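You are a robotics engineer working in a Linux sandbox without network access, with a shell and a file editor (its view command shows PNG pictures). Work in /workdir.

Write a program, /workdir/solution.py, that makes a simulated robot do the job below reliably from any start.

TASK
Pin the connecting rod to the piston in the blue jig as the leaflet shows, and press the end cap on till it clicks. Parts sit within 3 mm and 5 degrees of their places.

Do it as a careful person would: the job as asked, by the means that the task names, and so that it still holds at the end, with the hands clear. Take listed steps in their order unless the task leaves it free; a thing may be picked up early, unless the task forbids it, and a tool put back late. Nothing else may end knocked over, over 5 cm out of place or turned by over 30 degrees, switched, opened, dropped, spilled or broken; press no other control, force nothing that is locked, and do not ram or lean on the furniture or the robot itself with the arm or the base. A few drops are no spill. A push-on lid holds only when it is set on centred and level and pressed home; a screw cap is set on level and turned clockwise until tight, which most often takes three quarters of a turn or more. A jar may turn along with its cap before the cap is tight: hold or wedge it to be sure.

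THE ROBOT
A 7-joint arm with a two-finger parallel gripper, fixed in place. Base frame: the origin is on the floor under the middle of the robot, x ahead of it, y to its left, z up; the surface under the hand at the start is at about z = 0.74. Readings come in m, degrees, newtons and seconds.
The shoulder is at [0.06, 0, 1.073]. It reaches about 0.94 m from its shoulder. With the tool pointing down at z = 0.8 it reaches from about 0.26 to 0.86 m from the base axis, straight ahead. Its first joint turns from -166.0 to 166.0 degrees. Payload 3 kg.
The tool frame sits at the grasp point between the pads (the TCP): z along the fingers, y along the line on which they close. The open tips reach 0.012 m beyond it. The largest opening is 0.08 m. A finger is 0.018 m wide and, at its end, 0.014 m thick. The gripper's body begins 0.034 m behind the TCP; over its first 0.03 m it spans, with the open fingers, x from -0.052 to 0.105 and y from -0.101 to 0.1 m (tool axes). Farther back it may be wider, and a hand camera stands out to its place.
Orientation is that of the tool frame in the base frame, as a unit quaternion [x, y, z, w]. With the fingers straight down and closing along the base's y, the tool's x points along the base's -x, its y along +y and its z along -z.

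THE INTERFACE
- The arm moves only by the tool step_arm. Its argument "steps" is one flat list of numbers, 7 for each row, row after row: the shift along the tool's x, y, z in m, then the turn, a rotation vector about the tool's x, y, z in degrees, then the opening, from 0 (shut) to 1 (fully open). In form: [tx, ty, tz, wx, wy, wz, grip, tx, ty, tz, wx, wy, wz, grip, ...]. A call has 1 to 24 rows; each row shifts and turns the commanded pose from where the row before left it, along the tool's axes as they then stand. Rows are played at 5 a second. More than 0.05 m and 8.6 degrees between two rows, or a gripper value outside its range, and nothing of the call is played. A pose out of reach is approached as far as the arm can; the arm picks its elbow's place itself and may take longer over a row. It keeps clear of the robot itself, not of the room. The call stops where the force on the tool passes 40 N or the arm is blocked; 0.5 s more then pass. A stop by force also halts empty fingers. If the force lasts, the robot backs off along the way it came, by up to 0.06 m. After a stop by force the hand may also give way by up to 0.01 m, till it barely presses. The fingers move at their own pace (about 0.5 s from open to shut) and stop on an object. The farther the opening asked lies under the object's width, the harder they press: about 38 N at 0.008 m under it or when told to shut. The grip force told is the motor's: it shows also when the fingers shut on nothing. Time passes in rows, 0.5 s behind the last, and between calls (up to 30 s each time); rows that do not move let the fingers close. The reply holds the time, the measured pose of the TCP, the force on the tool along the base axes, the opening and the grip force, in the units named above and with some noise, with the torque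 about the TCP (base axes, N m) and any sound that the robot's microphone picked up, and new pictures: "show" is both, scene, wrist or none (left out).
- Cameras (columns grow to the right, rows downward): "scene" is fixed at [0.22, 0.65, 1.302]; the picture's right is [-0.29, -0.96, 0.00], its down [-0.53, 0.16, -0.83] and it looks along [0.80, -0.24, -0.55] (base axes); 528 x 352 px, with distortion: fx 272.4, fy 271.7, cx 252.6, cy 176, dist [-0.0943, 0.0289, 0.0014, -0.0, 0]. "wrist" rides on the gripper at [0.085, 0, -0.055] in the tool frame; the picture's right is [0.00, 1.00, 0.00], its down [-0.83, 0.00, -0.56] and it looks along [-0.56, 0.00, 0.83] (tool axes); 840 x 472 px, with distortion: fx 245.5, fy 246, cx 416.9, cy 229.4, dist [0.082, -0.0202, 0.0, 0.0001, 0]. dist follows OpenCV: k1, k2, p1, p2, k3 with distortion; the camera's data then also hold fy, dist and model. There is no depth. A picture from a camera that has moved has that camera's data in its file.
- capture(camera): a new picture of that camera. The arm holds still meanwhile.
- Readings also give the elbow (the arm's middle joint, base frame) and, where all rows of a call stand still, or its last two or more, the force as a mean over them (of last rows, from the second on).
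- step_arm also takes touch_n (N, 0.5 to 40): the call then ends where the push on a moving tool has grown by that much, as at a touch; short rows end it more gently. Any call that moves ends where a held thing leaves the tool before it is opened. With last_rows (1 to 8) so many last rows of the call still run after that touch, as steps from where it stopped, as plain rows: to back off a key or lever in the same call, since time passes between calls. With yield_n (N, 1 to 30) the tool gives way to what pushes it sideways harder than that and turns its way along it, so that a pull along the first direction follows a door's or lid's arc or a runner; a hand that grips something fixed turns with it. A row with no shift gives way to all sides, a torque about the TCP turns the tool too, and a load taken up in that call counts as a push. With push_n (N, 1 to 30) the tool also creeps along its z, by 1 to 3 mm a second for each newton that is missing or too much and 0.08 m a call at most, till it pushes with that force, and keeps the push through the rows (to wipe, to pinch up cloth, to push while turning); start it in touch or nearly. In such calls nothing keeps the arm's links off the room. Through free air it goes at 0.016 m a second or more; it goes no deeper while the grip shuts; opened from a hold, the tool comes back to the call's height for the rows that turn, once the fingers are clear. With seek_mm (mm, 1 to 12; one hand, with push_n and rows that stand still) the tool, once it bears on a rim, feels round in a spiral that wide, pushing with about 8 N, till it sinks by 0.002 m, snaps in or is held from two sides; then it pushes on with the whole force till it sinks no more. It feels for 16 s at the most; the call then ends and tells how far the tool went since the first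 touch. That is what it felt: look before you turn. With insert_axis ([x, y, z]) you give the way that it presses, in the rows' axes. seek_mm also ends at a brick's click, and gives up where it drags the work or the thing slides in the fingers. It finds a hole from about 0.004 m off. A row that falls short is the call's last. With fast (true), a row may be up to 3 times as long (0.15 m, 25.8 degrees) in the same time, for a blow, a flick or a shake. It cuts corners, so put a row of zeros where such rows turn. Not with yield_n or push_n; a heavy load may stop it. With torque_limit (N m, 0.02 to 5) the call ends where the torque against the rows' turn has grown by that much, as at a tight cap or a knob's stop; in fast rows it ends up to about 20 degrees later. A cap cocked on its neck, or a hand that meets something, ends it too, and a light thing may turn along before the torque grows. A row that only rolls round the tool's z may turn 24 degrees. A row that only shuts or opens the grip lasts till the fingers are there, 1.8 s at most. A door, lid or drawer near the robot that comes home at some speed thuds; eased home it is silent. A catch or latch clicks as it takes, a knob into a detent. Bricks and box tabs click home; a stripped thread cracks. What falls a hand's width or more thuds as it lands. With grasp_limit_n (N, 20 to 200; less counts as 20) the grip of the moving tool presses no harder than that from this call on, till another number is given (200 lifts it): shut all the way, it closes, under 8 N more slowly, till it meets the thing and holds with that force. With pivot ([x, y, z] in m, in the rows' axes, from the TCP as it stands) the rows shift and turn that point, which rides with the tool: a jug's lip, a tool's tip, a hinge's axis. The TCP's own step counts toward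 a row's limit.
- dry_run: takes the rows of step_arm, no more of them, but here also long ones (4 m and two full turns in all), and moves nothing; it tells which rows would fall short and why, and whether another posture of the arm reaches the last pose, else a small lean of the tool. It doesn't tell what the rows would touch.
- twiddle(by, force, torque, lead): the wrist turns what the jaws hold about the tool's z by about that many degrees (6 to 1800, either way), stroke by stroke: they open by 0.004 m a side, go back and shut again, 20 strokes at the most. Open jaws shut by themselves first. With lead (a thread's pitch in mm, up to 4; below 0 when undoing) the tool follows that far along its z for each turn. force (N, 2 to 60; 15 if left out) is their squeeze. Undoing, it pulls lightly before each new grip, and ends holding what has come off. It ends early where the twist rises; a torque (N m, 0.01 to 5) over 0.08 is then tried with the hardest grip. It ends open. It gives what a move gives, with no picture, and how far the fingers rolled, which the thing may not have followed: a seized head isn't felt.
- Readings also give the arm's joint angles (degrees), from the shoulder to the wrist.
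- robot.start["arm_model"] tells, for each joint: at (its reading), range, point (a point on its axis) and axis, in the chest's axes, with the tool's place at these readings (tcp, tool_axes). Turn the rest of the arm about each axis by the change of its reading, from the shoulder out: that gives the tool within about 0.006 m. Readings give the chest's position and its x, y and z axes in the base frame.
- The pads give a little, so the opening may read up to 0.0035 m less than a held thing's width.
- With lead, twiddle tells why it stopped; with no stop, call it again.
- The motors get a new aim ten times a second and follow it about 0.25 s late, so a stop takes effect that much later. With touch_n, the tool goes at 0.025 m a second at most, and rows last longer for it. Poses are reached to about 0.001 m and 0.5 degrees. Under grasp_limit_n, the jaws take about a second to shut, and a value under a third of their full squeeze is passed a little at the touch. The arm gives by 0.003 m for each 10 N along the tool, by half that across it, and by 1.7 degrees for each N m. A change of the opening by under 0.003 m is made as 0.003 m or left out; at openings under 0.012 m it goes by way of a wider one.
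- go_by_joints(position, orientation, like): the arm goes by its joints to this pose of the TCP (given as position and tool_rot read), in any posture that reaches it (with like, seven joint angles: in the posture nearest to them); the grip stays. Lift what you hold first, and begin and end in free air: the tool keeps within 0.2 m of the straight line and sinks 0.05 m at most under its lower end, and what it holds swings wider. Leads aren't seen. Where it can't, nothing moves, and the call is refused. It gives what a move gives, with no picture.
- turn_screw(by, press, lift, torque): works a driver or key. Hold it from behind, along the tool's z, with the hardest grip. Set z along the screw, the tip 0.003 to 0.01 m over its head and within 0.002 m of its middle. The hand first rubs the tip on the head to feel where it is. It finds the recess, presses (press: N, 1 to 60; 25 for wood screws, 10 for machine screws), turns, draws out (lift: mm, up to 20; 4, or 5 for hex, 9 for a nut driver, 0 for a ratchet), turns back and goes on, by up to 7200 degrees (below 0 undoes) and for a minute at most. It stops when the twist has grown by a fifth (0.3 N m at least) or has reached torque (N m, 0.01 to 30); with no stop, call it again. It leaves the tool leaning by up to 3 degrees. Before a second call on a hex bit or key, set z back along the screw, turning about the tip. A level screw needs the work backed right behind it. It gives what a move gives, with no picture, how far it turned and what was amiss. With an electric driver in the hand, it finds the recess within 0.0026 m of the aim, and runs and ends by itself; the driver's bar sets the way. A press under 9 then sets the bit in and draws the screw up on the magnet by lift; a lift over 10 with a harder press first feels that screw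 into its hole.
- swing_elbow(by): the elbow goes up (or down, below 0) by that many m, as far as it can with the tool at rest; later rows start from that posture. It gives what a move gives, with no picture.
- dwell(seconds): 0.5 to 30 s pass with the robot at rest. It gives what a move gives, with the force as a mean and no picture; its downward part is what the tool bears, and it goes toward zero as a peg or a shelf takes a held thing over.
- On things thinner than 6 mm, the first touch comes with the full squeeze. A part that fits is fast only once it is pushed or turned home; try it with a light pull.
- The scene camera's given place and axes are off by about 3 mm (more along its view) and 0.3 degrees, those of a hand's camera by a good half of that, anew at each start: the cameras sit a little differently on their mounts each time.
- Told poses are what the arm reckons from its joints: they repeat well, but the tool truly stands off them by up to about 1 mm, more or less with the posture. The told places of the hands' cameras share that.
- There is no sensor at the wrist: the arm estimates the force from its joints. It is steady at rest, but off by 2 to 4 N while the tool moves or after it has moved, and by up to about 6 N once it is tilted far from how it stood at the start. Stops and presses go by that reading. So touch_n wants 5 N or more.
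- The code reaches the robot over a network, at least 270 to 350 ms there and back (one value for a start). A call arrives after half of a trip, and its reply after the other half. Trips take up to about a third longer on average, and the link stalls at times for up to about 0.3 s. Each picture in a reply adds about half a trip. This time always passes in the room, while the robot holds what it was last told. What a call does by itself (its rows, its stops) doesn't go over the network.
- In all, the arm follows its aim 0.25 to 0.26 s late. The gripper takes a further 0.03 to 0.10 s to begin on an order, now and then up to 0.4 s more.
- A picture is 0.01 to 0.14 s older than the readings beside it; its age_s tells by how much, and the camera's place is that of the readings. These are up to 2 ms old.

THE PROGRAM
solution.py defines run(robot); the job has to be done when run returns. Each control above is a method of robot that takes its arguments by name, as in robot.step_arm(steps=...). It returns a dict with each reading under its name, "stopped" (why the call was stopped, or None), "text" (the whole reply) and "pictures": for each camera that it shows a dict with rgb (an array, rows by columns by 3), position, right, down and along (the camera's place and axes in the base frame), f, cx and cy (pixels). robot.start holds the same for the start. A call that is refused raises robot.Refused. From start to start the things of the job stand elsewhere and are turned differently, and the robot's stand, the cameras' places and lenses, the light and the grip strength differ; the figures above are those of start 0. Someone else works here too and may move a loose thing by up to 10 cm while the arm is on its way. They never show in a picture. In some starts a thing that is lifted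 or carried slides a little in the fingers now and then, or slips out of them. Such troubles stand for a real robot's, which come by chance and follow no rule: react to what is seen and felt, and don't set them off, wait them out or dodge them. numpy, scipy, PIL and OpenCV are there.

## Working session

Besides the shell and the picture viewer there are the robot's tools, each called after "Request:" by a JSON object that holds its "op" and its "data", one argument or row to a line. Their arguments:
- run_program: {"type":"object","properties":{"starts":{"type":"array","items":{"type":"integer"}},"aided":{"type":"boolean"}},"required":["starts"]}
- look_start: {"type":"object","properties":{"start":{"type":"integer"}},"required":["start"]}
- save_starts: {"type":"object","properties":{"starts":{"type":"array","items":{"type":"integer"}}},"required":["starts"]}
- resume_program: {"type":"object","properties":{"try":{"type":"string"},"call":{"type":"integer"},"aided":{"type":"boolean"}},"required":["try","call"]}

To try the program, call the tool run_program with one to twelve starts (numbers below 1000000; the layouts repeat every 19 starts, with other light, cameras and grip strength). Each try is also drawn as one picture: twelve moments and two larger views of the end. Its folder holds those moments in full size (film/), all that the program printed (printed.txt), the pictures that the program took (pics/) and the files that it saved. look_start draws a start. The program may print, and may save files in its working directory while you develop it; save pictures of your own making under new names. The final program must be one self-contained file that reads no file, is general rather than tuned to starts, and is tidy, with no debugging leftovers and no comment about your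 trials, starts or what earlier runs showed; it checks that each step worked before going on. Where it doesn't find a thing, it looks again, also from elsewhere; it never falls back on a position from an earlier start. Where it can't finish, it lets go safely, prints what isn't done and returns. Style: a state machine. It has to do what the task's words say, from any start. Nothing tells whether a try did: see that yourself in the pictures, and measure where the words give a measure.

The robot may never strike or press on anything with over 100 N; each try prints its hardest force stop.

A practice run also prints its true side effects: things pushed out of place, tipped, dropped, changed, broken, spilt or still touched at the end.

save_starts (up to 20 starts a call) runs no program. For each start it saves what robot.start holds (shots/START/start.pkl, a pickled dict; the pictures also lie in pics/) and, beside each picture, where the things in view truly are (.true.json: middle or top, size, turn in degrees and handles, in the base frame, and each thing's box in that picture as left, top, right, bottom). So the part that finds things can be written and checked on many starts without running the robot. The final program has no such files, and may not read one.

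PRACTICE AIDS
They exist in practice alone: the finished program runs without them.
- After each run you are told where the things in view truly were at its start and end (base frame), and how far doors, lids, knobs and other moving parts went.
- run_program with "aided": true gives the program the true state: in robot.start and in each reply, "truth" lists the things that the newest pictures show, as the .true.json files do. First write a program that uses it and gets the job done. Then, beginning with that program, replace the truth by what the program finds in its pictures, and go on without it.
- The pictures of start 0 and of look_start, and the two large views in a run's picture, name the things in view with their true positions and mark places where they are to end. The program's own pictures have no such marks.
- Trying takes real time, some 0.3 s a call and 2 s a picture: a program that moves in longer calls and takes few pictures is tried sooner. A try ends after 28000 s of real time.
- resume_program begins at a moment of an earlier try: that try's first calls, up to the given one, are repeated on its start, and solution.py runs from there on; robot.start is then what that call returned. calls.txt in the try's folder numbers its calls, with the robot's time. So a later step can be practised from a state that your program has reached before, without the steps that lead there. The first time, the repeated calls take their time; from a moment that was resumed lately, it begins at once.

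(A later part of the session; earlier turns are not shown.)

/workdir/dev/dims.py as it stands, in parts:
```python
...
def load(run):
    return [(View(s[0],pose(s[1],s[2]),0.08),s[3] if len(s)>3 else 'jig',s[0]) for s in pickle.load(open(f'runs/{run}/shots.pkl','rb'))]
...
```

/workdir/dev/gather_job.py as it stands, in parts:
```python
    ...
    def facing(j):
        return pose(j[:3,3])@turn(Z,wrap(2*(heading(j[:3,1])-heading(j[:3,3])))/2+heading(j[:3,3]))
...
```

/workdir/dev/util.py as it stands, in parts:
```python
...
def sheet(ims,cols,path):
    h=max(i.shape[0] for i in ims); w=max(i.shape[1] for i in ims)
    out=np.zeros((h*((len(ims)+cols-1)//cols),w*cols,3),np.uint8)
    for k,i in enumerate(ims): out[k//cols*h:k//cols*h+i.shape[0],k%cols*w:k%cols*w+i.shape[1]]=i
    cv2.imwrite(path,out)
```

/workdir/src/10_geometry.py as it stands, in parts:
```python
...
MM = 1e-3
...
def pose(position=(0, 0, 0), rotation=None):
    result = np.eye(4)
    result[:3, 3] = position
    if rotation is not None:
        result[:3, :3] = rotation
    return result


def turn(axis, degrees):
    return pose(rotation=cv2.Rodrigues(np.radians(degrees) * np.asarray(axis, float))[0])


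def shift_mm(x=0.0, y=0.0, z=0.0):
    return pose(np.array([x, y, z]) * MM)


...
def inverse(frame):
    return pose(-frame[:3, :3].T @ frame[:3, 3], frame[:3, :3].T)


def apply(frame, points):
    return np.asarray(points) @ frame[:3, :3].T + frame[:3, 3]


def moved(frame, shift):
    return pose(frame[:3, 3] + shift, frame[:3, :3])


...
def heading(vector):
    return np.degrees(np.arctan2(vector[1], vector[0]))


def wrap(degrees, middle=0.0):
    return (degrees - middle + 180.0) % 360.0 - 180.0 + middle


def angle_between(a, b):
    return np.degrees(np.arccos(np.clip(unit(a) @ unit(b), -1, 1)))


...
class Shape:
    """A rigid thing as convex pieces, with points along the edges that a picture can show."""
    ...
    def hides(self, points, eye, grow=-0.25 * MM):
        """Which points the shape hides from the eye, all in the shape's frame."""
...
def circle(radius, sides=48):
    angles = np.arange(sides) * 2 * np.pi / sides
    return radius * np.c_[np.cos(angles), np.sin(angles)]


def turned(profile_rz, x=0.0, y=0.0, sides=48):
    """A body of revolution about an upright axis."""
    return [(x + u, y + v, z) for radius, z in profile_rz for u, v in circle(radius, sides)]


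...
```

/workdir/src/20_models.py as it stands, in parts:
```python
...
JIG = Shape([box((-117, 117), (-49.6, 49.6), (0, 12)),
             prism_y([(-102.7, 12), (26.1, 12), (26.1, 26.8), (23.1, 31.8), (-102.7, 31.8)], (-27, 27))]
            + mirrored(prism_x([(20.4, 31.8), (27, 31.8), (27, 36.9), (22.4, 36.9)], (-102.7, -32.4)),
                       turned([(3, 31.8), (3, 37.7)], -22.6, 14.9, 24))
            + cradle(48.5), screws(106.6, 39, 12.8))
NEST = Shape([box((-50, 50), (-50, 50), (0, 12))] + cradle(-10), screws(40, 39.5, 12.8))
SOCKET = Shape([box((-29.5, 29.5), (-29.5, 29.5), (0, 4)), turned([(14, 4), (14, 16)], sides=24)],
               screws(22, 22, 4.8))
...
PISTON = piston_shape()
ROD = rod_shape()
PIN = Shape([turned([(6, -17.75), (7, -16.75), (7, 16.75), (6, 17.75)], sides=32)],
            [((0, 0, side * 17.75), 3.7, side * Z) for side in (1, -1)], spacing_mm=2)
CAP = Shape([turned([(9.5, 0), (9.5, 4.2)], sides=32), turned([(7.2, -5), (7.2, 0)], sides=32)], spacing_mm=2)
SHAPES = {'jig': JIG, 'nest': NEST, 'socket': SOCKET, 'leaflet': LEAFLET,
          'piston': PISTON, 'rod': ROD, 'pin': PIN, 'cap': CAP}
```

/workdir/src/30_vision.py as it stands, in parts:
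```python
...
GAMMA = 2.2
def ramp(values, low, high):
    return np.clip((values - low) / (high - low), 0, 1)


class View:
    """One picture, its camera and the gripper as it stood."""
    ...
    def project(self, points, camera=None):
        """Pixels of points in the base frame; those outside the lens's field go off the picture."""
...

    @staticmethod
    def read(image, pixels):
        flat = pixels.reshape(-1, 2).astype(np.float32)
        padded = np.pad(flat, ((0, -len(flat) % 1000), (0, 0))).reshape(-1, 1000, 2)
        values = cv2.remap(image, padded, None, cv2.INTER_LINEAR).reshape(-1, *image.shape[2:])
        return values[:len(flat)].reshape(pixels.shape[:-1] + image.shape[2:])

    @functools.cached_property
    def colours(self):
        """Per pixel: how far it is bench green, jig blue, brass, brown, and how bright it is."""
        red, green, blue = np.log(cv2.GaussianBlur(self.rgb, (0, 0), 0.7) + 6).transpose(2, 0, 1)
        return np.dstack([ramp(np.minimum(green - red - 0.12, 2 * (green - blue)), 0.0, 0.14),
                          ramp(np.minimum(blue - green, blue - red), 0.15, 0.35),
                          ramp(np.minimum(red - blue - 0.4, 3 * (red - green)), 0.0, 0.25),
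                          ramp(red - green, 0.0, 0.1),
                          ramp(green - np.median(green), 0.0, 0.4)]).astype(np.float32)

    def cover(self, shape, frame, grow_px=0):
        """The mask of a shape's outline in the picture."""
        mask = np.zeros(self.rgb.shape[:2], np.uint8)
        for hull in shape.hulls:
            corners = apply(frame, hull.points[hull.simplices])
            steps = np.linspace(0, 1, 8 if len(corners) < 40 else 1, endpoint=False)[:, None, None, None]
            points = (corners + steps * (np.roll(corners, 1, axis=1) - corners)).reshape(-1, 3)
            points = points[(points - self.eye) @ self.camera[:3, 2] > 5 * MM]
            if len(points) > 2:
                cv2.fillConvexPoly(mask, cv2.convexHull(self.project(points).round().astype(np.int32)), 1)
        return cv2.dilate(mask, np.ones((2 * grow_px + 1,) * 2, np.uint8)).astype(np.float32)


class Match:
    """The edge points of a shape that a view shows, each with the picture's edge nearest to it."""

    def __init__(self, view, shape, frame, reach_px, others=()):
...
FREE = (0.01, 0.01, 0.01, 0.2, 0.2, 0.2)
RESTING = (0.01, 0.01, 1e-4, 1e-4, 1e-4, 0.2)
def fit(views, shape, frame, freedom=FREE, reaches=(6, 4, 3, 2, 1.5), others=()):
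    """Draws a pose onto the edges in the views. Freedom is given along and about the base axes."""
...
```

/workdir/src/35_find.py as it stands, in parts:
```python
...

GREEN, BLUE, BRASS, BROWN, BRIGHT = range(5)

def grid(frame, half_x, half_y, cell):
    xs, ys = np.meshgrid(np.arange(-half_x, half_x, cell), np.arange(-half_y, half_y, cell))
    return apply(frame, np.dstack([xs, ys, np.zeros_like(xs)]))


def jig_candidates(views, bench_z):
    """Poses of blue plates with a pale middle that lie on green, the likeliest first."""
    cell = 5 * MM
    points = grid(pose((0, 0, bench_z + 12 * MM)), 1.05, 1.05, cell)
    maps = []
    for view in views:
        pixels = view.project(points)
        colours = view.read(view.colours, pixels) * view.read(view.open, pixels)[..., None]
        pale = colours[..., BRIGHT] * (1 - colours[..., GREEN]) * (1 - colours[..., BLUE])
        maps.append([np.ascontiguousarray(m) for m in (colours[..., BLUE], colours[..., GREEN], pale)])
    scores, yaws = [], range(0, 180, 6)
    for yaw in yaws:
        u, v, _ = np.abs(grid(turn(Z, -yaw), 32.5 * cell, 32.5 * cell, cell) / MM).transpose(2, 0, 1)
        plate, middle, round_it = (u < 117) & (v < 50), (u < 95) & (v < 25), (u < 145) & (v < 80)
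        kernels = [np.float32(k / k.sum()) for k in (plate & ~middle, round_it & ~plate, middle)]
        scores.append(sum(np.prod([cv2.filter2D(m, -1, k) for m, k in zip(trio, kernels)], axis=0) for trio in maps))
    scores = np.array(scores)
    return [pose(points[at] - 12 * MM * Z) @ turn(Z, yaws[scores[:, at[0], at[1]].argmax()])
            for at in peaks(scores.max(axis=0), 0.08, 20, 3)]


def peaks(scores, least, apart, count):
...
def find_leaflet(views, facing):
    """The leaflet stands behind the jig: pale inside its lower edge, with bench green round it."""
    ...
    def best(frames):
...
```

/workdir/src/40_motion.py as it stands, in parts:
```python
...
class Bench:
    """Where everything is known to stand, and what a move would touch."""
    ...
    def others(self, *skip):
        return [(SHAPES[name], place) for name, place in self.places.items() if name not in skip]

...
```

Request:
{"op": "run_program", "data": {
  "starts": [1,2,6,8,9,10,12,15],
  "aided": true
}}

```text
start 1: the program ran to its end; ended at 65 s after 38 calls; force stops 0; side effects: none; picture: runs/008_start1/film.png
truly, at the start (base frame, m): piston middle [0.036, 0.62, 0.771], turned 81.0 degrees; connecting rod middle [0.201, 0.773, 0.748], turned 60.0 degrees; piston pin middle [0.072, 0.766, 0.758], turned -62.0 degrees; end cap middle [0.136, 0.563, 0.745], turned -89.0 degrees
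truly, at the end (base frame, m): piston middle [-0.042, 0.58, 0.765], turned 36.0 degrees; connecting rod middle [0.201, 0.773, 0.748], turned 60.0 degrees; piston pin middle [0.072, 0.766, 0.758], turned -62.0 degrees; end cap middle [0.136, 0.563, 0.745], turned -89.0 degrees; leaflet middle [0.07, 0.961, 0.873], turned 0.0 degrees
jig 0.73 0.74 [0.0182 0.6852 0.7393] [-1.3000e-01  3.3000e-01 -1.7998e+02] mount [-1.04 -0.47  0.08]
leaf 0.43 [0.086 0.956 0.74 ] 0.9
leaf 0.55 [0.066 0.956 0.74 ] -0.1

start 2: the program ran to its end; ended at 61 s after 38 calls; force stops 0; side effects: none; picture: runs/008_start2/film.png
truly, at the start (base frame, m): piston middle [0.739, 0.503, 0.765], turned -24.0 degrees; connecting rod middle [0.746, 0.226, 0.748], turned -85.0 degrees; piston pin middle [0.427, 0.056, 0.758], turned -147.0 degrees; end cap middle [0.455, 0.269, 0.745], turned 112.0 degrees
truly, at the end (base frame, m): piston middle [0.739, 0.503, 0.765], turned -24.0 degrees; connecting rod middle [0.746, 0.226, 0.748], turned -85.0 degrees; piston pin middle [0.427, 0.056, 0.758], turned -147.0 degrees; end cap middle [0.455, 0.269, 0.745], turned 112.0 degrees; leaflet middle [0.916, 0.271, 0.873], turned -96.0 degrees
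jig 0.77 0.81 [0.6354 0.233  0.7397] [-0.09 -0.2  89.98] mount [-0.36  0.11  1.35]
leaf 0.4 [0.915 0.262 0.74 ] -97.0
leaf 0.55 [0.914 0.268 0.74 ] -95.0

start 6: the program ran to its end; ended at 66 s after 38 calls; force stops 0; side effects: none; picture: runs/008_start6/film.png
truly, at the start (base frame, m): piston middle [0.709, 0.147, 0.765], turned 4.0 degrees; connecting rod middle [0.388, -0.091, 0.748], turned -172.0 degrees; piston pin middle [0.679, 0.074, 0.758], turned -14.0 degrees; end cap middle [0.722, 0.018, 0.745], turned 133.0 degrees
truly, at the end (base frame, m): piston middle [0.709, 0.147, 0.765], turned 4.0 degrees; connecting rod middle [0.388, -0.091, 0.748], turned -172.0 degrees; piston pin middle [0.679, 0.074, 0.758], turned -14.0 degrees; end cap middle [0.722, 0.018, 0.745], turned 133.0 degrees; leaflet middle [0.899, 0.124, 0.873], turned -98.0 degrees
jig 0.77 0.87 [0.5854 0.0814 0.7393] [-6.000e-02 -1.800e-01  8.993e+01] mount [-0.57  1.12 -0.09]
leaf 0.37 [0.898 0.127 0.74 ] -102.9
leaf 0.51 [0.896 0.128 0.74 ] -99.9

start 8: the program ran to its end; ended at 63 s after 38 calls; force stops 0; side effects: none; picture: runs/008_start8/film.png
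truly, at the start (base frame, m): piston middle [0.781, 0.096, 0.765], turned 49.0 degrees; connecting rod middle [0.854, -0.042, 0.748], turned -42.0 degrees; piston pin middle [0.768, 0.205, 0.758], turned -89.0 degrees; end cap middle [0.755, 0.129, 0.745], turned 155.0 degrees
truly, at the end (base frame, m): piston middle [0.781, 0.096, 0.765], turned 49.0 degrees; connecting rod middle [0.854, -0.042, 0.748], turned -42.0 degrees; piston pin middle [0.768, 0.205, 0.758], turned -89.0 degrees; end cap middle [0.755, 0.129, 0.745], turned 155.0 degrees; leaflet middle [1.031, 0.128, 0.873], turned -92.0 degrees
jig 0.77 0.81 [0.6846 0.1321 0.7393] [-0.11 -0.17 89.96] mount [-1.32  1.13  3.02]
leaf 0.42 [1.029 0.064 0.74 ] -90.0
leaf 0.54 [1.027 0.124 0.74 ] -90.0

start 9: the program ran to its end; ended at 57 s after 38 calls; force stops 0; side effects: none; picture: runs/008_start9/film.png
truly, at the start (base frame, m): piston middle [0.53, 0.153, 0.765], turned 68.0 degrees; connecting rod middle [0.741, 0.039, 0.748], turned -175.0 degrees; end cap middle [0.831, 0.306, 0.745], turned -117.0 degrees
truly, at the end (base frame, m): piston middle [0.53, 0.153, 0.765], turned 68.0 degrees; connecting rod middle [0.741, 0.039, 0.748], turned -175.0 degrees; end cap middle [0.831, 0.306, 0.745], turned -117.0 degrees; leaflet middle [0.969, 0.236, 0.873], turned -91.0 degrees
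jig 0.81 0.77 [0.6329 0.1808 0.7389] [-8.e-02 -9.e-02  9.e+01] mount [-0.86  0.67  0.44]
leaf 0.51 [0.957 0.144 0.74 ] -94.3
leaf 0.77 [0.966 0.232 0.74 ] -91.3

start 10: the program ran to its end; ended at 66 s after 38 calls; force stops 0; side effects: none; picture: runs/008_start10/film.png
truly, at the start (base frame, m): piston middle [0.022, 0.792, 0.767], turned 75.0 degrees; connecting rod middle [0.114, 0.75, 0.748], turned 51.0 degrees; piston pin middle [0.269, 0.695, 0.758], turned -98.0 degrees; end cap middle [0.407, 0.447, 0.745], turned -44.0 degrees
truly, at the end (base frame, m): piston middle [0.022, 0.792, 0.767], turned 75.0 degrees; connecting rod middle [0.114, 0.75, 0.748], turned 51.0 degrees; piston pin middle [0.269, 0.695, 0.758], turned -98.0 degrees; end cap middle [0.407, 0.447, 0.745], turned -44.0 degrees
jig 0.77 0.84 [0.2671 0.6343 0.7395] [ 7.0000e-02 -1.7000e-01  1.7991e+02] mount [ 0.16  1.03 -0.32]
leaf 0.46 [0.344 0.959 0.74 ] -1.0
leaf 0.67 [0.161 0.965 0.74 ] -1.0

start 12: the program ran to its end; ended at 63 s after 38 calls; force stops 0; side effects: none; picture: runs/008_start12/film.png
truly, at the start (base frame, m): piston middle [0.514, 0.133, 0.772], turned -23.0 degrees; connecting rod middle [0.752, 0.031, 0.748], turned 60.0 degrees; piston pin middle [0.511, 0.009, 0.758], turned -165.0 degrees; end cap middle [0.485, -0.057, 0.745], turned -50.0 degrees
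truly, at the end (base frame, m): piston middle [0.514, 0.133, 0.772], turned -23.0 degrees; connecting rod middle [0.752, 0.031, 0.748], turned 60.0 degrees; piston pin middle [0.511, 0.009, 0.758], turned -165.0 degrees; end cap middle [0.485, -0.057, 0.745], turned -50.0 degrees; leaflet middle [0.917, 0.106, 0.873], turned -89.0 degrees
jig 0.68 0.77 [0.5851 0.1318 0.7402] [-0.14 -0.13 89.98] mount [ 1.7   1.28 -1.62]
leaf 0.57 [0.891 0.138 0.74 ] -113.8
leaf 0.78 [0.914 0.105 0.74 ] -87.8

start 15: the program ran to its end; ended at 66 s after 38 calls; force stops 0; side effects: none; picture: runs/008_start15/film.png
truly, at the start (base frame, m): piston middle [0.595, 0.357, 0.765], turned 179.0 degrees; connecting rod middle [0.795, 0.187, 0.748], turned 155.0 degrees; piston pin middle [0.532, 0.061, 0.758], turned -158.0 degrees; end cap middle [0.647, -0.191, 0.745], turned -25.0 degrees
truly, at the end (base frame, m): piston middle [0.595, 0.357, 0.765], turned 179.0 degrees; connecting rod middle [0.795, 0.187, 0.748], turned 155.0 degrees; piston pin middle [0.532, 0.061, 0.758], turned -158.0 degrees; end cap middle [0.647, -0.191, 0.745], turned -25.0 degrees; leaflet middle [1.002, 0.083, 0.873], turned -92.0 degrees
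jig 0.82 0.85 [0.6843 0.0815 0.7398] [1.000e-02 5.000e-02 8.993e+01] mount [-0.01 -1.17  1.45]
leaf 0.6 [0.996 0.023 0.74 ] -92.2
leaf 0.85 [1.001 0.08  0.74 ] -92.2
```

```bash
cd /workdir; cat > dev/lib.py <<'EOF'
import sys,glob,pickle,time; sys.path.insert(0,'dev')
from util import sheet
for _f in sorted(glob.glob('src/[1-4]*.py')): exec(compile(open(_f).read(),_f,'exec'))
np.set_printoptions(suppress=True,precision=4,linewidth=200)
def data(run):
    log,T,jig,mount,leaf=pickle.load(open(f'runs/{run}/data.pkl','rb')); V={}
    for tag,pic,tool,w in log:
        v=View(pic,tool,w); v.camera=v.told@mount; V.setdefault(tag,[]).append(v)
    return V,T,jig,leaf
def bgr(v,g=1.2): return np.clip(v.rgb[:,:,::-1]*g,0,255).astype(np.uint8)
def draw(v,shape,frame,size=300,pad=12,others=()):
    m=Match(v,shape,frame,2,others); uv=v.project(apply(frame,m.points))
    if len(uv)==0: return np.zeros((9,9,3),np.uint8)
    lo=np.maximum(uv.min(0)-pad,0).astype(int); hi=np.minimum(uv.max(0)+pad,v.size).astype(int); k=size/max(hi-lo)
    im=cv2.resize(bgr(v,1.3)[lo[1]:hi[1],lo[0]:hi[0]],None,fx=k,fy=k,interpolation=cv2.INTER_CUBIC)
    for p,o,s in zip(uv,m.offsets,m.strengths):
        cv2.circle(im,tuple(((p-lo+.5)*k-.5).round().astype(int)),1,(0,255,0) if abs(o)<0.7 and s>0.5 else (0,0,255),-1)
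    return im
def label(im,t): im=np.ascontiguousarray(im); cv2.putText(im,str(t),(3,14),0,0.45,(0,255,255),1); return im
EOF
cat > dev/t.py <<'EOF'
exec(open('dev/lib.py').read())
ims=[]
for run,idx in (('008_start1',(0,2,4)),('008_start8',(1,4)),('008_start10',(3,))):
    V,T,jig,leaf=data(run)
    for i in idx:
        v=V['survey'][i]; c=v.colours; m=(np.dstack([1-c[...,GREEN],np.maximum(1-c[...,GREEN]-c[...,BROWN],c[...,BRASS]),1-c[...,GREEN]]).clip(0,1)*255*(0.4+0.6*v.open[...,None])).astype(np.uint8)
        ims+=[cv2.resize(x[:430],None,fx=.6,fy=.6,interpolation=cv2.INTER_AREA) for x in (bgr(v),m)]
V,T,jig,leaf=data('008_start1')
ims+=[cv2.resize(bgr(v)[:430],None,fx=.6,fy=.6,interpolation=cv2.INTER_AREA) for v in V['cal'][2:]+V['piston']]
sheet(ims,4,'pics/a.png')
EOF
python3 dev/t.py
```

```text
(no output)
```

View /workdir/pics/a.png

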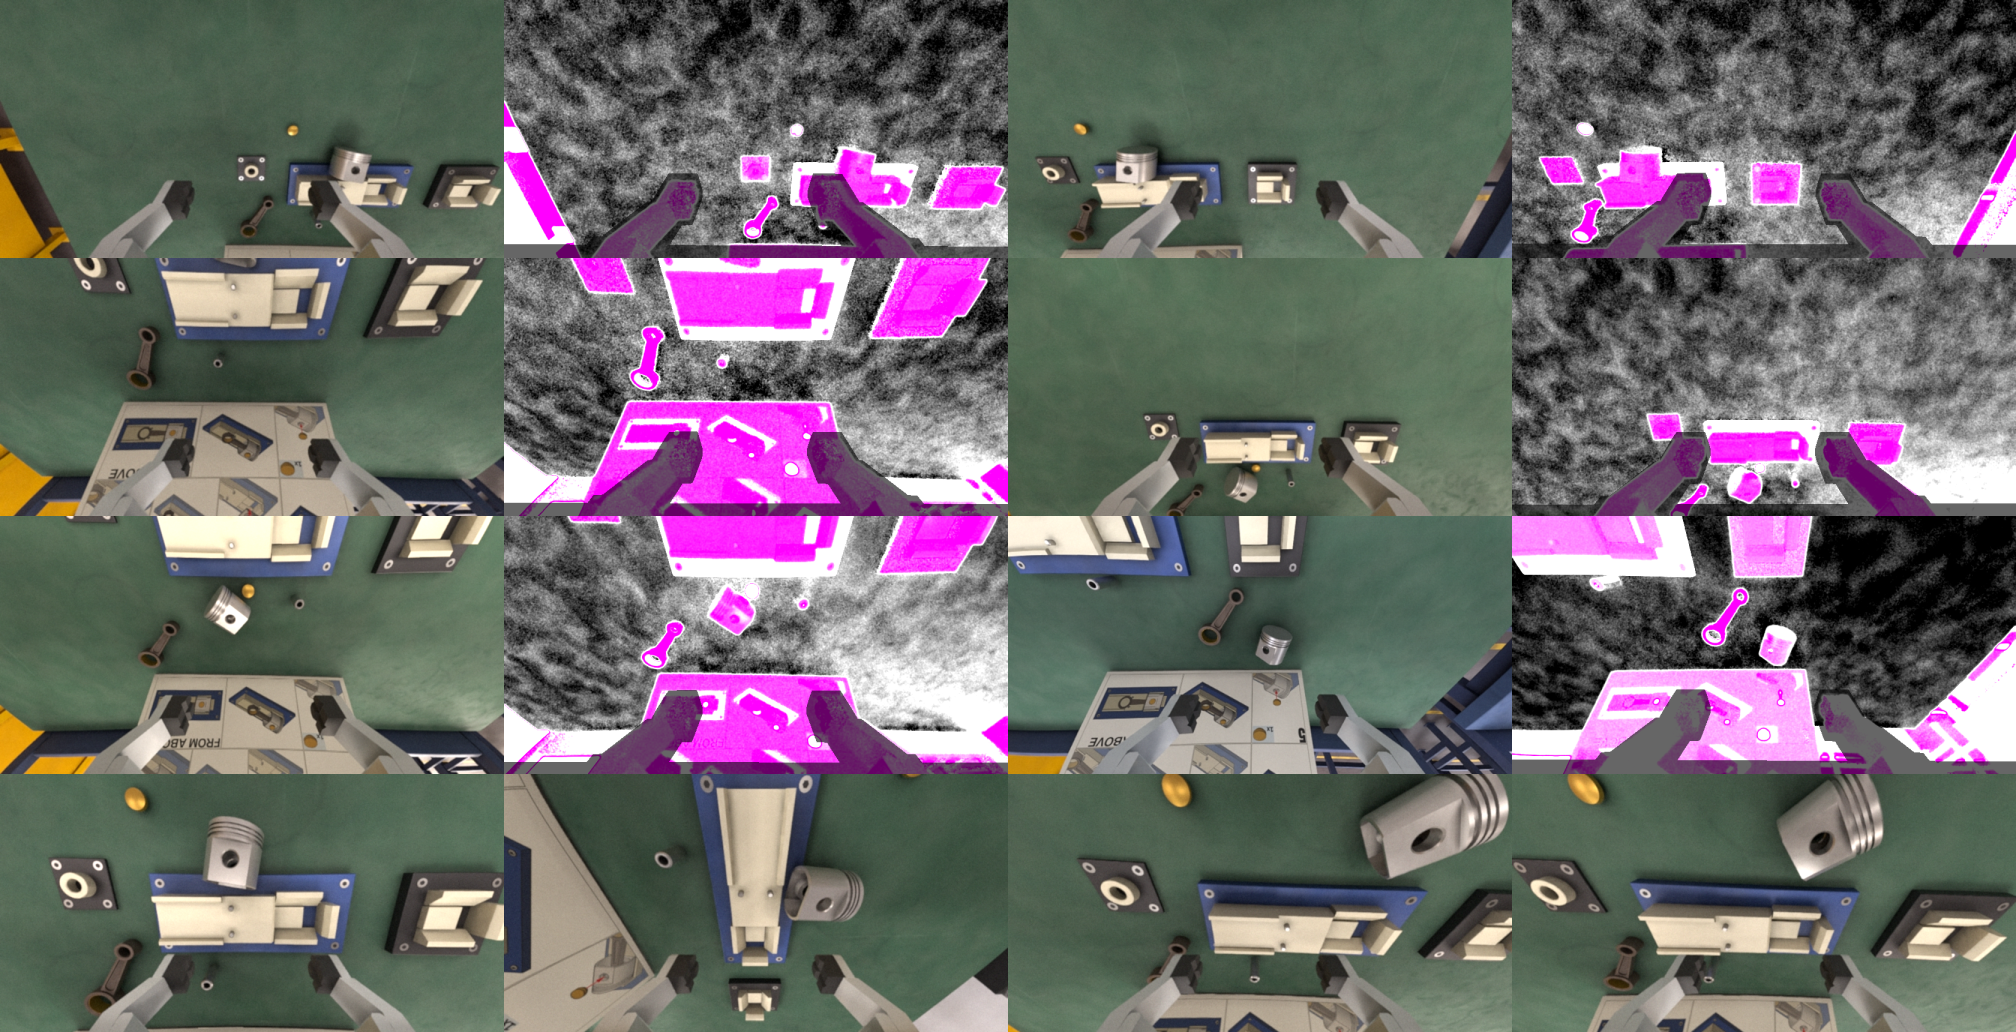

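```bash
cd /workdir; cat > dev/t.py <<'EOF'
exec(open('dev/lib.py').read())
for run in ['007_start0']+[f'008_start{i}' for i in (1,2,6,8,9,10,12,15)]:
    V,T,jig,leaf=data(run); out=[]
    v=V['survey'][4]
    def ch(v):
        L=np.log(cv2.GaussianBlur(v.rgb,(0,0),0.7)+6); return np.dstack([L[...,1]-L[...,0],L[...,1]-L[...,2],L[...,1]])
    for v in (V['survey'][1],V['cal'][2]):
        c=ch(v); m=(c[...,0]>0.12)&(c[...,1]>0.05)&(v.open>0); t=np.median(c[m],0); out+=['tab',t.round(2),np.percentile(c[m][:,0]-t[0],[2,10,90]).round(2)]
    c0=t
    def at(v,p): c=ch(v); m=(c[...,0]>0.12)&(c[...,1]>0.05)&(v.open>0); return (v.read(c,v.project(np.array([p])))[0]-np.median(c[m],0)).round(2)
    out+=['cream',at(V['cal'][2],apply(jig,(-0.06,0,0.032))),'rod',at(V['rod'][0],np.add(T['connecting rod']['centre'],(0,0,0.005))),'cap',at(V['cap'][0],np.add(T['end cap']['centre'],(0,0,0.005))),'pis',at(V['piston'][0],np.add(T['piston']['centre'],(0,0,-0.005))),'pin',at(V['pin'][0],T['piston pin']['centre'])]
    print(run[4:],*out)
EOF
python3 dev/t.py | sed 's/  */ /g'
```

```text
start0 tab [0.26 0.12 4.36] [-0.09 -0.03 0.03] tab [0.26 0.11 4.4 ] [-0.06 -0.04 0.03] cream [-0.29 -0.04 0.87] rod [-0.36 -0.05 -0.39] cap [-0.51 0.62 0.44] pis [ 0. 0.07 -1.59] pin [-0.13 -0.03 -0.42]
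start1 tab [0.21 0.19 4.5 ] [-0.07 -0.03 0.03] tab [0.2 0.19 4.51] [-0.05 -0.03 0.03] cream [-0.28 -0.04 0.81] rod [-0.38 -0.1 -0.07] cap [-0.48 0.61 0.41] pis [-0.26 -0.13 0.49] pin [-0.19 -0.12 -0.23]
start2 tab [0.21 0.24 4.66] [-0.07 -0.03 0.03] tab [0.21 0.25 4.47] [-0.06 -0.03 0.03] cream [-0.29 -0.05 0.81] rod [-0.37 -0.08 -0.35] cap [-0.47 0.63 0.45] pis [-0.31 -0.09 0.41] pin [-0.08 0.02 -0.55]
start6 tab [0.21 0.17 4.68] [-0.07 -0.03 0.03] tab [0.21 0.17 4.57] [-0.06 -0.04 0.03] cream [-0.29 -0.04 0.85] rod [-0.36 -0.05 -0.03] cap [-0.5 0.64 -0.02] pis [-0.27 -0.12 0.43] pin [-0.24 -0.09 -0.05]
start8 tab [0.2 0.21 4.57] [-0.06 -0.03 0.03] tab [0.2 0.21 4.53] [-0.07 -0.05 0.03] cream [-0.28 -0.05 0.86] rod [-0.37 -0.07 -0.09] cap [-0.49 0.64 0.35] pis [-0.26 -0.12 0.27] pin [-0.19 -0.05 -0.24]
start9 tab [0.26 0.11 4.46] [-0.09 -0.03 0.03] tab [0.26 0.11 4.38] [-0.07 -0.04 0.03] cream [-0.29 -0.04 0.87] rod [-0.37 -0.06 -0.5 ] cap [-0.48 0.51 0.48] pis [-0.28 -0.12 0.52] pin [-0.27 -0.09 -0.02]
start10 tab [0.25 0.13 4.61] [-0.05 -0.03 0.03] tab [0.25 0.13 4.47] [-0.05 -0.03 0.03] cream [-0.3 -0.05 0.87] rod [-0.37 -0.04 -0.41] cap [-0.45 0.56 0.71] pis [-0.26 -0.14 0.14] pin [-0.22 -0.26 -0.24]
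start12 tab [0.27 0.15 4.67] [-0.08 -0.04 0.03] tab [0.27 0.15 4.53] [-0.07 -0.04 0.03] cream [-0.29 -0.04 0.84] rod [-0.36 -0.07 -0.22] cap [-0.49 0.61 0.33] pis [-0.26 -0.14 -0.04] pin [-0.15 -0.06 -0.34]
start15 tab [0.28 0.15 4.47] [-0.05 -0.03 0.03] tab [0.27 0.14 4.43] [-0.05 -0.03 0.03] cream [-0.29 -0.04 0.87] rod [-0.37 -0.06 -0.31] cap [-0.47 0.62 0.65] pis [-0.28 -0.14 0.77] pin [-0.21 -0.07 -0.19]
```

```bash
cd /workdir; python3 - <<'EOF'
s=open('src/30_vision.py').read()
a=s.index("    @functools.cached_property\n    def colours"); b=s.index("    def cover(self")
s=s[:a]+'''    @functools.cached_property
    def colours(self):
        """Per pixel, how far it is of each colour. The green of the bench serves as the white balance."""
        red, green, blue = np.log(cv2.GaussianBlur(self.rgb, (0, 0), 0.7) + 6).transpose(2, 0, 1)
        bench = (green - red > 0.12) & (green - blue > 0.03) & (self.open > 0)
        bench |= bench.sum() < 500
        warm, yellow, light = (tone - np.median(tone[bench]) for tone in (red - green, green - blue, green))
        is_blue = ramp(-yellow, 0.25, 0.4) * ramp(-warm, -0.25, -0.12)
        is_brass = ramp(yellow, 0.22, 0.42) * ramp(warm, 0.2, 0.3)
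        foreign = ramp(warm, 0.09, 0.19)
        return np.dstack([(1 - foreign) * ramp(yellow, -0.3, -0.18), is_blue, is_brass,
                          ramp(warm, 0.24, 0.33) * ramp(-light, -0.6, -0.3) * (1 - is_brass),
                          foreign * (1 - is_brass) * (1 - is_blue), ramp(light, 0.1, 0.5)]).astype(np.float32)

    @functools.lru_cache(16)
    def edge_maps(self, spread_px):
        """Nearness to an edge, for each of eight directions across it."""
        tones = cv2.GaussianBlur(self.tones, (0, 0), 0.8)
        level = GAMMA * cv2.GaussianBlur(tones, (0, 0), 2).mean(axis=2)
        dx, dy = (cv2.Sobel(tones, cv2.CV_32F, *order) / (8 * level[..., None]) for order in ((1, 0), (0, 1)))
        xx, xy, yy = (dx * dx).sum(axis=2), (dx * dy).sum(axis=2), (dy * dy).sum(axis=2)
        strength, direction = ramp(np.sqrt(xx + yy), 0.015, 0.06), np.arctan2(2 * xy, xx - yy)
        return np.array([cv2.GaussianBlur(np.float32(strength * ramp(np.cos(direction - k * np.pi / 4), 0.4, 0.85)),
                                          (0, 0), spread_px) for k in range(8)]) * max(1.0, 0.6 * spread_px)

'''+s[b:]
open('src/30_vision.py','w').write(s)
s=open('src/35_find.py').read()
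s=s.replace("GREEN, BLUE, BRASS, BROWN, BRIGHT = range(5)","GREEN, BLUE, BRASS, BROWN, METAL, BRIGHT = range(6)")
s=s.replace("pale = colours[..., BRIGHT] * (1 - colours[..., GREEN]) * (1 - colours[..., BLUE])","pale = colours[..., BRIGHT] * colours[..., METAL]")
s+='''def resting(shape, attitude):
    """The attitude raised so that the shape just touches the plane z = 0."""
    return moved(attitude, -apply(attitude, shape.vertices)[:, 2].min() * Z)


def rests(shape, attitudes, yaws):
    return [turn(Z, yaw) @ resting(shape, attitude) for attitude in attitudes for yaw in yaws]


UPRIGHT = np.eye(4)
PISTON_LYING = turn(Y, -9.7)
ALL_ROUND, HALF_ROUND = range(0, 360, 12), range(0, 180, 12)
RESTS = {
    'piston': rests(PISTON, [PISTON_LYING] + [turn(X, roll) for roll in (40, 65, 90, 115, 140)], ALL_ROUND)
    + rests(PISTON, [turn(Y, 90), turn(Y, -90)], HALF_ROUND),
    'rod': rests(ROD, [UPRIGHT], range(0, 360, 5)) + rests(ROD, [turn(Y, 5.5) @ turn(X, 90)], range(0, 360, 5)),
    'pin': rests(PIN, [UPRIGHT], [0]) + rests(PIN, [turn(Y, 90)], HALF_ROUND),
    'cap': rests(CAP, [UPRIGHT, turn(Y, 180)], [0]) + rests(CAP, [turn(Y, 65)], range(0, 360, 30)),
}
COLOUR = {'piston': METAL, 'rod': BROWN, 'pin': METAL, 'cap': BRASS}
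BLOBS_MM = {'piston': [(24, 26)], 'rod': [(20, 14)], 'pin': [(7, 34), (7, 10)], 'cap': [(8, 8), (8, 36)]}
JIG_FITTINGS = Shape([corners / MM for corners in JIG.corners[1:]]
                     + [turned([(6, 12), (6, 13)], x, y, 12) for x in (-106.6, 106.6) for y in (-39, 39)],
                     spacing_mm=50)


def spots(views, name, bench, area, count=4):
    """Places on the bench where the views show an unexplained blob of the part's colour and size."""
    cell, found = 2 * MM, []
    masks = []
    for view in views:
        mask = view.open.copy()
        for other, place in bench.places.items():
            if other != name and (name != 'cap' or other in ('leaflet', 'rod')):
                mask *= 1 - view.cover(JIG_FITTINGS if other == 'jig' else SHAPES[other], place, 2)
        masks.append(mask)
    for radius, height in BLOBS_MM[name]:
        points = grid(moved(area[0], height * MM * Z), *area[1:], cell)
        colour, seen = 0, 0
        for view, mask in zip(views, masks):
            pixels = view.project(points)
            weight = view.read(mask, pixels) * np.minimum(1, (0.4 / np.linalg.norm(points - view.eye, axis=2)) ** 4)
            colour, seen = colour + weight * view.read(view.colours, pixels)[..., COLOUR[name]], seen + weight
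        half = round(1.8 * radius * MM / cell)
        reach = np.linalg.norm(grid(UPRIGHT, half + 0.5, half + 0.5, 1.0)[..., :2] + 0.5, axis=2) * cell / MM / radius
        inside, around = (cv2.filter2D(colour, -1, kernel / kernel.sum())
                          / (cv2.filter2D(seen, -1, kernel / kernel.sum()) + 0.15)
                          for kernel in (reach < 1, (reach > 1.3) & (reach < 1.8)))
        scores = inside - around
        found += [(scores[at], points[at] - height * MM * Z) for at in peaks(scores, 0.12, 2 * half, count)]
    return [point for _, point in sorted(found, key=lambda item: -item[0])[:count]]


def guesses(views, name, spot, span, count):
    """The ways of lying near a spot whose edges and colour suit the views best."""
    shape = SHAPES[name]
    step = 3 * MM if name in ('piston', 'rod') else 2 * MM
    shifts = grid(UPRIGHT, span + step / 2, span + step / 2, step).reshape(-1, 3)
    middles = [corners.mean(axis=0) for corners in shape.corners]
    inner = np.vstack([0.8 * c[::1 + len(c) // 14] + 0.2 * m for c, m in zip(shape.corners, middles)])
    ranked = []
    for rest in RESTS[name]:
        frame, edges, length, colour, seen = moved(rest, spot), 0, 0, 0, 0
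        for view in views:
            eye = apply(inverse(frame), view.eye)
            index = np.flatnonzero(shape.facing(eye))[::2]
            index = index[~shape.hides(shape.points[index], eye)]
            points = apply(frame, shape.points[index])
            pixels = view.project(points)
            along = view.project(points + shape.lengths[index, None] * shape.tangents[index] @ frame[:3, :3].T) - pixels
            bins = np.round(np.arctan2(along[:, 0], -along[:, 1]) * 8 / np.pi).astype(int) % 8
            slide = (view.project(frame[:3, 3] + shifts) - view.project(frame[:3, 3]))[:, None]
            u, v = np.clip(pixels + slide, 0, view.size - 1).round().astype(int).transpose(2, 0, 1)
            weight = np.linalg.norm(along, axis=1) * view.read(view.open, pixels + slide)
            spread = max(1, round(0.45 * step * view.focal[0] / np.linalg.norm(view.eye - spot)))
            edges = edges + (np.minimum(view.edge_maps(spread)[bins, v, u], 1) * weight).sum(axis=1)
            length = length + weight.sum(axis=1)
            pixels = view.project(apply(frame, inner)) + slide
            colour = colour + (view.read(view.colours[..., COLOUR[name]].copy(), pixels)
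                               * view.read(view.open, pixels)).sum(axis=1)
            seen = seen + view.read(view.open, pixels).sum(axis=1)
        score = edges / (length + 20) + (0.15 if name == 'pin' else 0.5) * colour / (seen + 3)
        ranked.append((score.max(), moved(frame, shifts[score.argmax()])))
    return [frame for _, frame in sorted(ranked, key=lambda item: -item[0])[:count]]


def best_views(views, point, count):
    """The nearest views that show a point."""
    def shows(view):
        around = point + 0.012 * np.array([X, -X, Y, -Y, Z, -Z])
        return view.read(view.open, view.project(around)).mean() > 0.6

    return sorted(filter(shows, views), key=lambda view: np.linalg.norm(view.eye - point))[:count]


def recognise(views, name, spot, span, others):
    """The pose of a part near a spot on the bench, and how well its edges agree with the views."""
    views = best_views(views, spot + 0.02 * Z, 3)
    if not views:
        return None, 0.0
    freedom = FREE if name in ('piston', 'rod') else (0.01, 0.01, 0.002, 0.02, 0.02, 0.2)
    return max((fit(views, SHAPES[name], frame, freedom, (5, 4, 3, 2, 2, 1.5), others)
                for frame in guesses(views, name, spot, span, 8 if name == 'piston' else 4)), key=lambda f: f[1])


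'''
s=s.replace("view.read(view.colours[..., COLOUR[name]].copy(), pixels)","view.read(view.colours, pixels)[..., COLOUR[name]]")
open('src/35_find.py','w').write(s)
EOF
cat > dev/t.py <<'EOF'
exec(open('dev/lib.py').read())
NM=dict(piston='piston',rod='connecting rod',pin='piston pin',cap='end cap')
ims=[]
for run in ['007_start0']+[f'008_start{i}' for i in (1,2,6,8,9,10,12,15)]:
    V,T,jig,leaf=data(run); b=Bench(0.74); b.places['jig']=jig
    sv=V['survey']+V['jig']
    F=pose(jig[:3,3])@turn(Z,heading(jig[:3,0])-90)
    n1,q1=fit(sv,NEST,jig@shift_mm(229),RESTING,(8,5,3,2)); n2,q2=fit(sv,SOCKET,jig@shift_mm(-197.7,35.2),RESTING,(8,5,3,2))
    b.places['nest']=n1; b.places['socket']=n2; b.places['leaflet'],ql=find_leaflet(sv,F)
    print(run,(inverse(jig)@n1)[:2,3],round(q1,2),(inverse(jig)@n2)[:2,3],round(q2,2),apply(b.places['leaflet'],(0.094,0,0))[:2],round(heading(b.places['leaflet'][:3,0])-90),round(ql,2))
    for n in ('piston','rod','cap','pin'):
        t0=time.time(); sp=spots(sv,n,b,(F,0.36,0.5)); t1=time.time()
        R=[recognise(sv,n,s,0.015 if n in('piston','rod') else 0.006,b.others(n)) for s in sp[:2]]; t2=time.time()
        f,q=R[0]; b.places[n]=f; c=apply(f,(SHAPES[n].low+SHAPES[n].high)/2)
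        f2,qc=recognise(V[n],n,pose(f[:3,3])[:3,3]*[1,1,0]+[0,0,.74],0.012,b.others(n)); c2=apply(f2,(SHAPES[n].low+SHAPES[n].high)/2) if qc else c
        print('  ',n,len(sp),[round(float(r[1]),2) for r in R],((c-T[NM[n]]['centre'])*1e3).round(0),round(angle_between(f[:3,2],Z)),'| close',round(qc,2),((c2-T[NM[n]]['centre'])*1e3).round(1),*([round(angle_between(f2[:3,2],Z),1),round(wrap(heading(f2[:3,0])+180-T[NM[n]]['yaw']),1) if n in('piston','rod') else ''] if qc else []),'t',round(t1-t0,1),round(t2-t1,1))
EOF
python3 dev/t.py | sed 's/  */ /g'
```

```text
007_start0 [0.2285 0.0001] 0.82 [-0.1976 0.0351] 0.75 [0.9084 0.2901] -91 0.87
 piston 4 [0.71, 0.34] [1. 0. 1.] 10 | close 0.7 [1.3 0.2 1.6] 9.9 0.4 t 0.1 2.4
 rod 2 [0.48, 0.85] [ 2. -0. 0.] 1 | close 0.39 [14. -0.8 7.3] 88.8 -174.5 t 0.2 1.7
 cap 4 [0.69, 0.52] [ 2. 0. -1.] 0 | close 0.75 [ 1.9 0.3 -0.5] 0.2 t 0.3 0.4
 pin 4 [0.72, 0.46] [ 1. -0. 1.] 0 | close 0.75 [1.5 0.2 0.7] 0.2 t 0.3 0.4
008_start1 [0.2283 0.0001] 0.75 [-0.1979 0.035 ] 0.65 [0.0705 0.9612] 1 0.88
 piston 4 [0.45, 0.38] [77. 44. 0.] 92 | close 0.29 [63.7 52.7 1.2] 65.1 -131.3 t 0.1 2.6
 rod 2 [0.45, 0.45] [-3. -7. -1.] 6 | close 0.8 [ 0.7 0.2 -0.7] 0.3 0.5 t 0.2 1.7
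 cap 2 [0.64, 0.4] [ 1. 1. -2.] 1 | close 0.66 [ 1. 0.4 -1.8] 0.6 t 0.3 0.4
 pin 4 [0.72, 0.47] [ 0. -0. -1.] 0 | close 0.71 [ 0.5 -0.5 -0.5] 0.4 t 0.3 0.4
008_start2 [0.2283 0. ] 0.79 [-0.1978 0.0353] 0.63 [0.9175 0.2707] -95 0.89
 piston 3 [0.67, 0.35] [1. 1. 0.] 9 | close 0.64 [0. 0.5 0.3] 8.4 -0.8 t 0.1 2.6
 rod 2 [0.46, 0.84] [-0. 16. -1.] 0 | close 0.37 [-4. 12.5 0. ] 4.1 -176.0 t 0.2 1.8
 cap 4 [0.65, 0.56] [ 1. 1. -2.] 0 | close 0.68 [ 0.6 0.7 -1.3] 0.4 t 0.3 0.4
 pin 4 [0.68, 0.42] [ 0. 1. -0.] 2 | close 0.62 [-0.3 0.2 0.3] 0.3 t 0.3 0.4
008_start6 [0.2281 0.0002] 0.84 [-0.1979 0.0351] 0.75 [0.8995 0.1209] -97 0.87
 piston 3 [0.47, 0.28] [ 0. -0. -2.] 45 | close 0.82 [ 0.3 -0.9 -0.5] 9.5 0.5 t 0.1 2.7
 rod 2 [0.42, 0.86] [-0. 0. -2.] 3 | close 0.33 [-1.1 -3.6 9.4] 86.8 -178.2 t 0.2 1.3
 cap 4 [0.64, 0.54] [-1. -1. -1.] 0 | close 0.83 [-0.5 -1.4 -1.8] 0.5 t 0.2 0.3
 pin 4 [0.73, 0.6] [ 0. -1. -1.] 1 | close 0.74 [-0.1 -1.5 -0.7] 0.0 t 0.3 0.4
008_start8 [0.2284 0.0001] 0.8 [-0.1976 0.0353] 0.66 [1.0306 0.1302] -91 0.86
 piston 4 [0.7, 0.31] [-1. -1. -0.] 9 | close 0.7 [-0.8 -0.8 -0.1] 9.5 -0.3 t 0.2 2.6
 rod 2 [0.46, 0.82] [-13. 10. -1.] 7 | close 0.35 [-12.2 10.7 0.3] 3.8 172.2 t 0.2 1.6
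 cap 4 [0.7, 0.54] [-0. -1. -2.] 0 | close 0.65 [-0.6 -0.7 -1.4] 0.7 t 0.3 0.3
 pin 4 [0.72, 0.49] [-0. -1. -1.] 0 | close 0.67 [-0.3 -0.6 -0.1] 0.4 t 0.3 0.4
008_start9 [0.2283 0. ] 0.86 [-0.1977 0.0352] 0.73 [0.9669 0.2332] -91 0.88
 piston 3 [0.74, 0.36] [-2. -1. -1.] 10 | close 0.59 [-1.4 -1.6 -1. ] 9.3 1.0 t 0.2 2.7
 rod 2 [0.47, 0.84] [ 9. -2. 6.] 79 | close 0.43 [10.6 1.4 0.8] 7.1 -175.7 t 0.1 1.6
 cap 4 [0.6, 0.36] [-2. -2. -2.] 0 | close 0.78 [-0.7 -1.6 -2.6] 0.3 t 0.2 0.4
 pin 4 [0.76, 0.45] [-2. -2. -1.] 0 | close 0.78 [-2.3 -2.2 -1. ] 0.2 t 0.3 0.4
008_start10 [0.2283 0.0002] 0.83 [-0.1977 0.0353] 0.69 [0.1633 0.9664] -1 0.81
 piston 4 [0.68, 0.36] [-0. -0. 0.] 140 | close 0.61 [-0.6 -0.7 -0.5] 140.7 0.1 t 0.1 2.1
 rod 2 [0.43, 0.86] [-3. -3. -1.] 1 | close 0.37 [-10.3 -12.8 8.3] 86.3 179.0 t 0.1 1.5
 cap 4 [0.71, 0.59] [-1. -0. -1.] 0 | close 0.71 [-0.9 -0.4 -1.4] 0.2 t 0.2 0.4
 pin 4 [0.68, 0.53] [-0. -1. -0.] 0 | close 0.64 [-0.7 -0.7 -0.7] 0.4 t 0.3 0.4
008_start12 [0.2283 0.0001] 0.78 [-0.1976 0.0351] 0.6 [0.9191 0.1073] -89 0.85
 piston 4 [0.45, 0.37] [-0. -0. -7.] 80 | close 0.35 [ 5.3 -4.6 -5.9] 64.4 -1.4 t 0.1 2.3
 rod 2 [0.42, 0.74] [-4. -6. -1.] 7 | close 0.37 [ -5.5 -10.7 -0. ] 0.8 -174.5 t 0.1 1.5
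 cap 4 [0.61, 0.4] [ 0. -1. -1.] 0 | close 0.67 [ 0.5 -0.5 -0.9] 0.6 t 0.2 0.3
 pin 4 [0.69, 0.39] [-0. -0. 0.] 1 | close 0.58 [-0.4 -0.2 0.4] 0.7 t 0.3 0.4
008_start15 [0.2282 0.0002] 0.8 [-0.1976 0.0351] 0.76 [0.9983 0.0808] -92 0.88
 piston 3 [0.71, 0.32] [-0. -0. 0.] 10 | close 0.69 [-0.5 -0.5 -0.1] 9.9 0.4 t 0.1 2.2
 rod 2 [0.42, 0.86] [-0. -2. -0.] 1 | close 0.35 [-1.1 -3.3 0.2] 0.9 179.9 t 0.1 1.5
 cap 4 [0.69, 0.5] [-1. -2. -1.] 1 | close 0.78 [-1. -1.3 -0.9] 0.5 t 0.2 0.4
 pin 4 [0.76, 0.51] [-1. -0. -0.] 0 | close 0.69 [-0.7 -0.4 -0.8] 0.3 t 0.3 0.4
```

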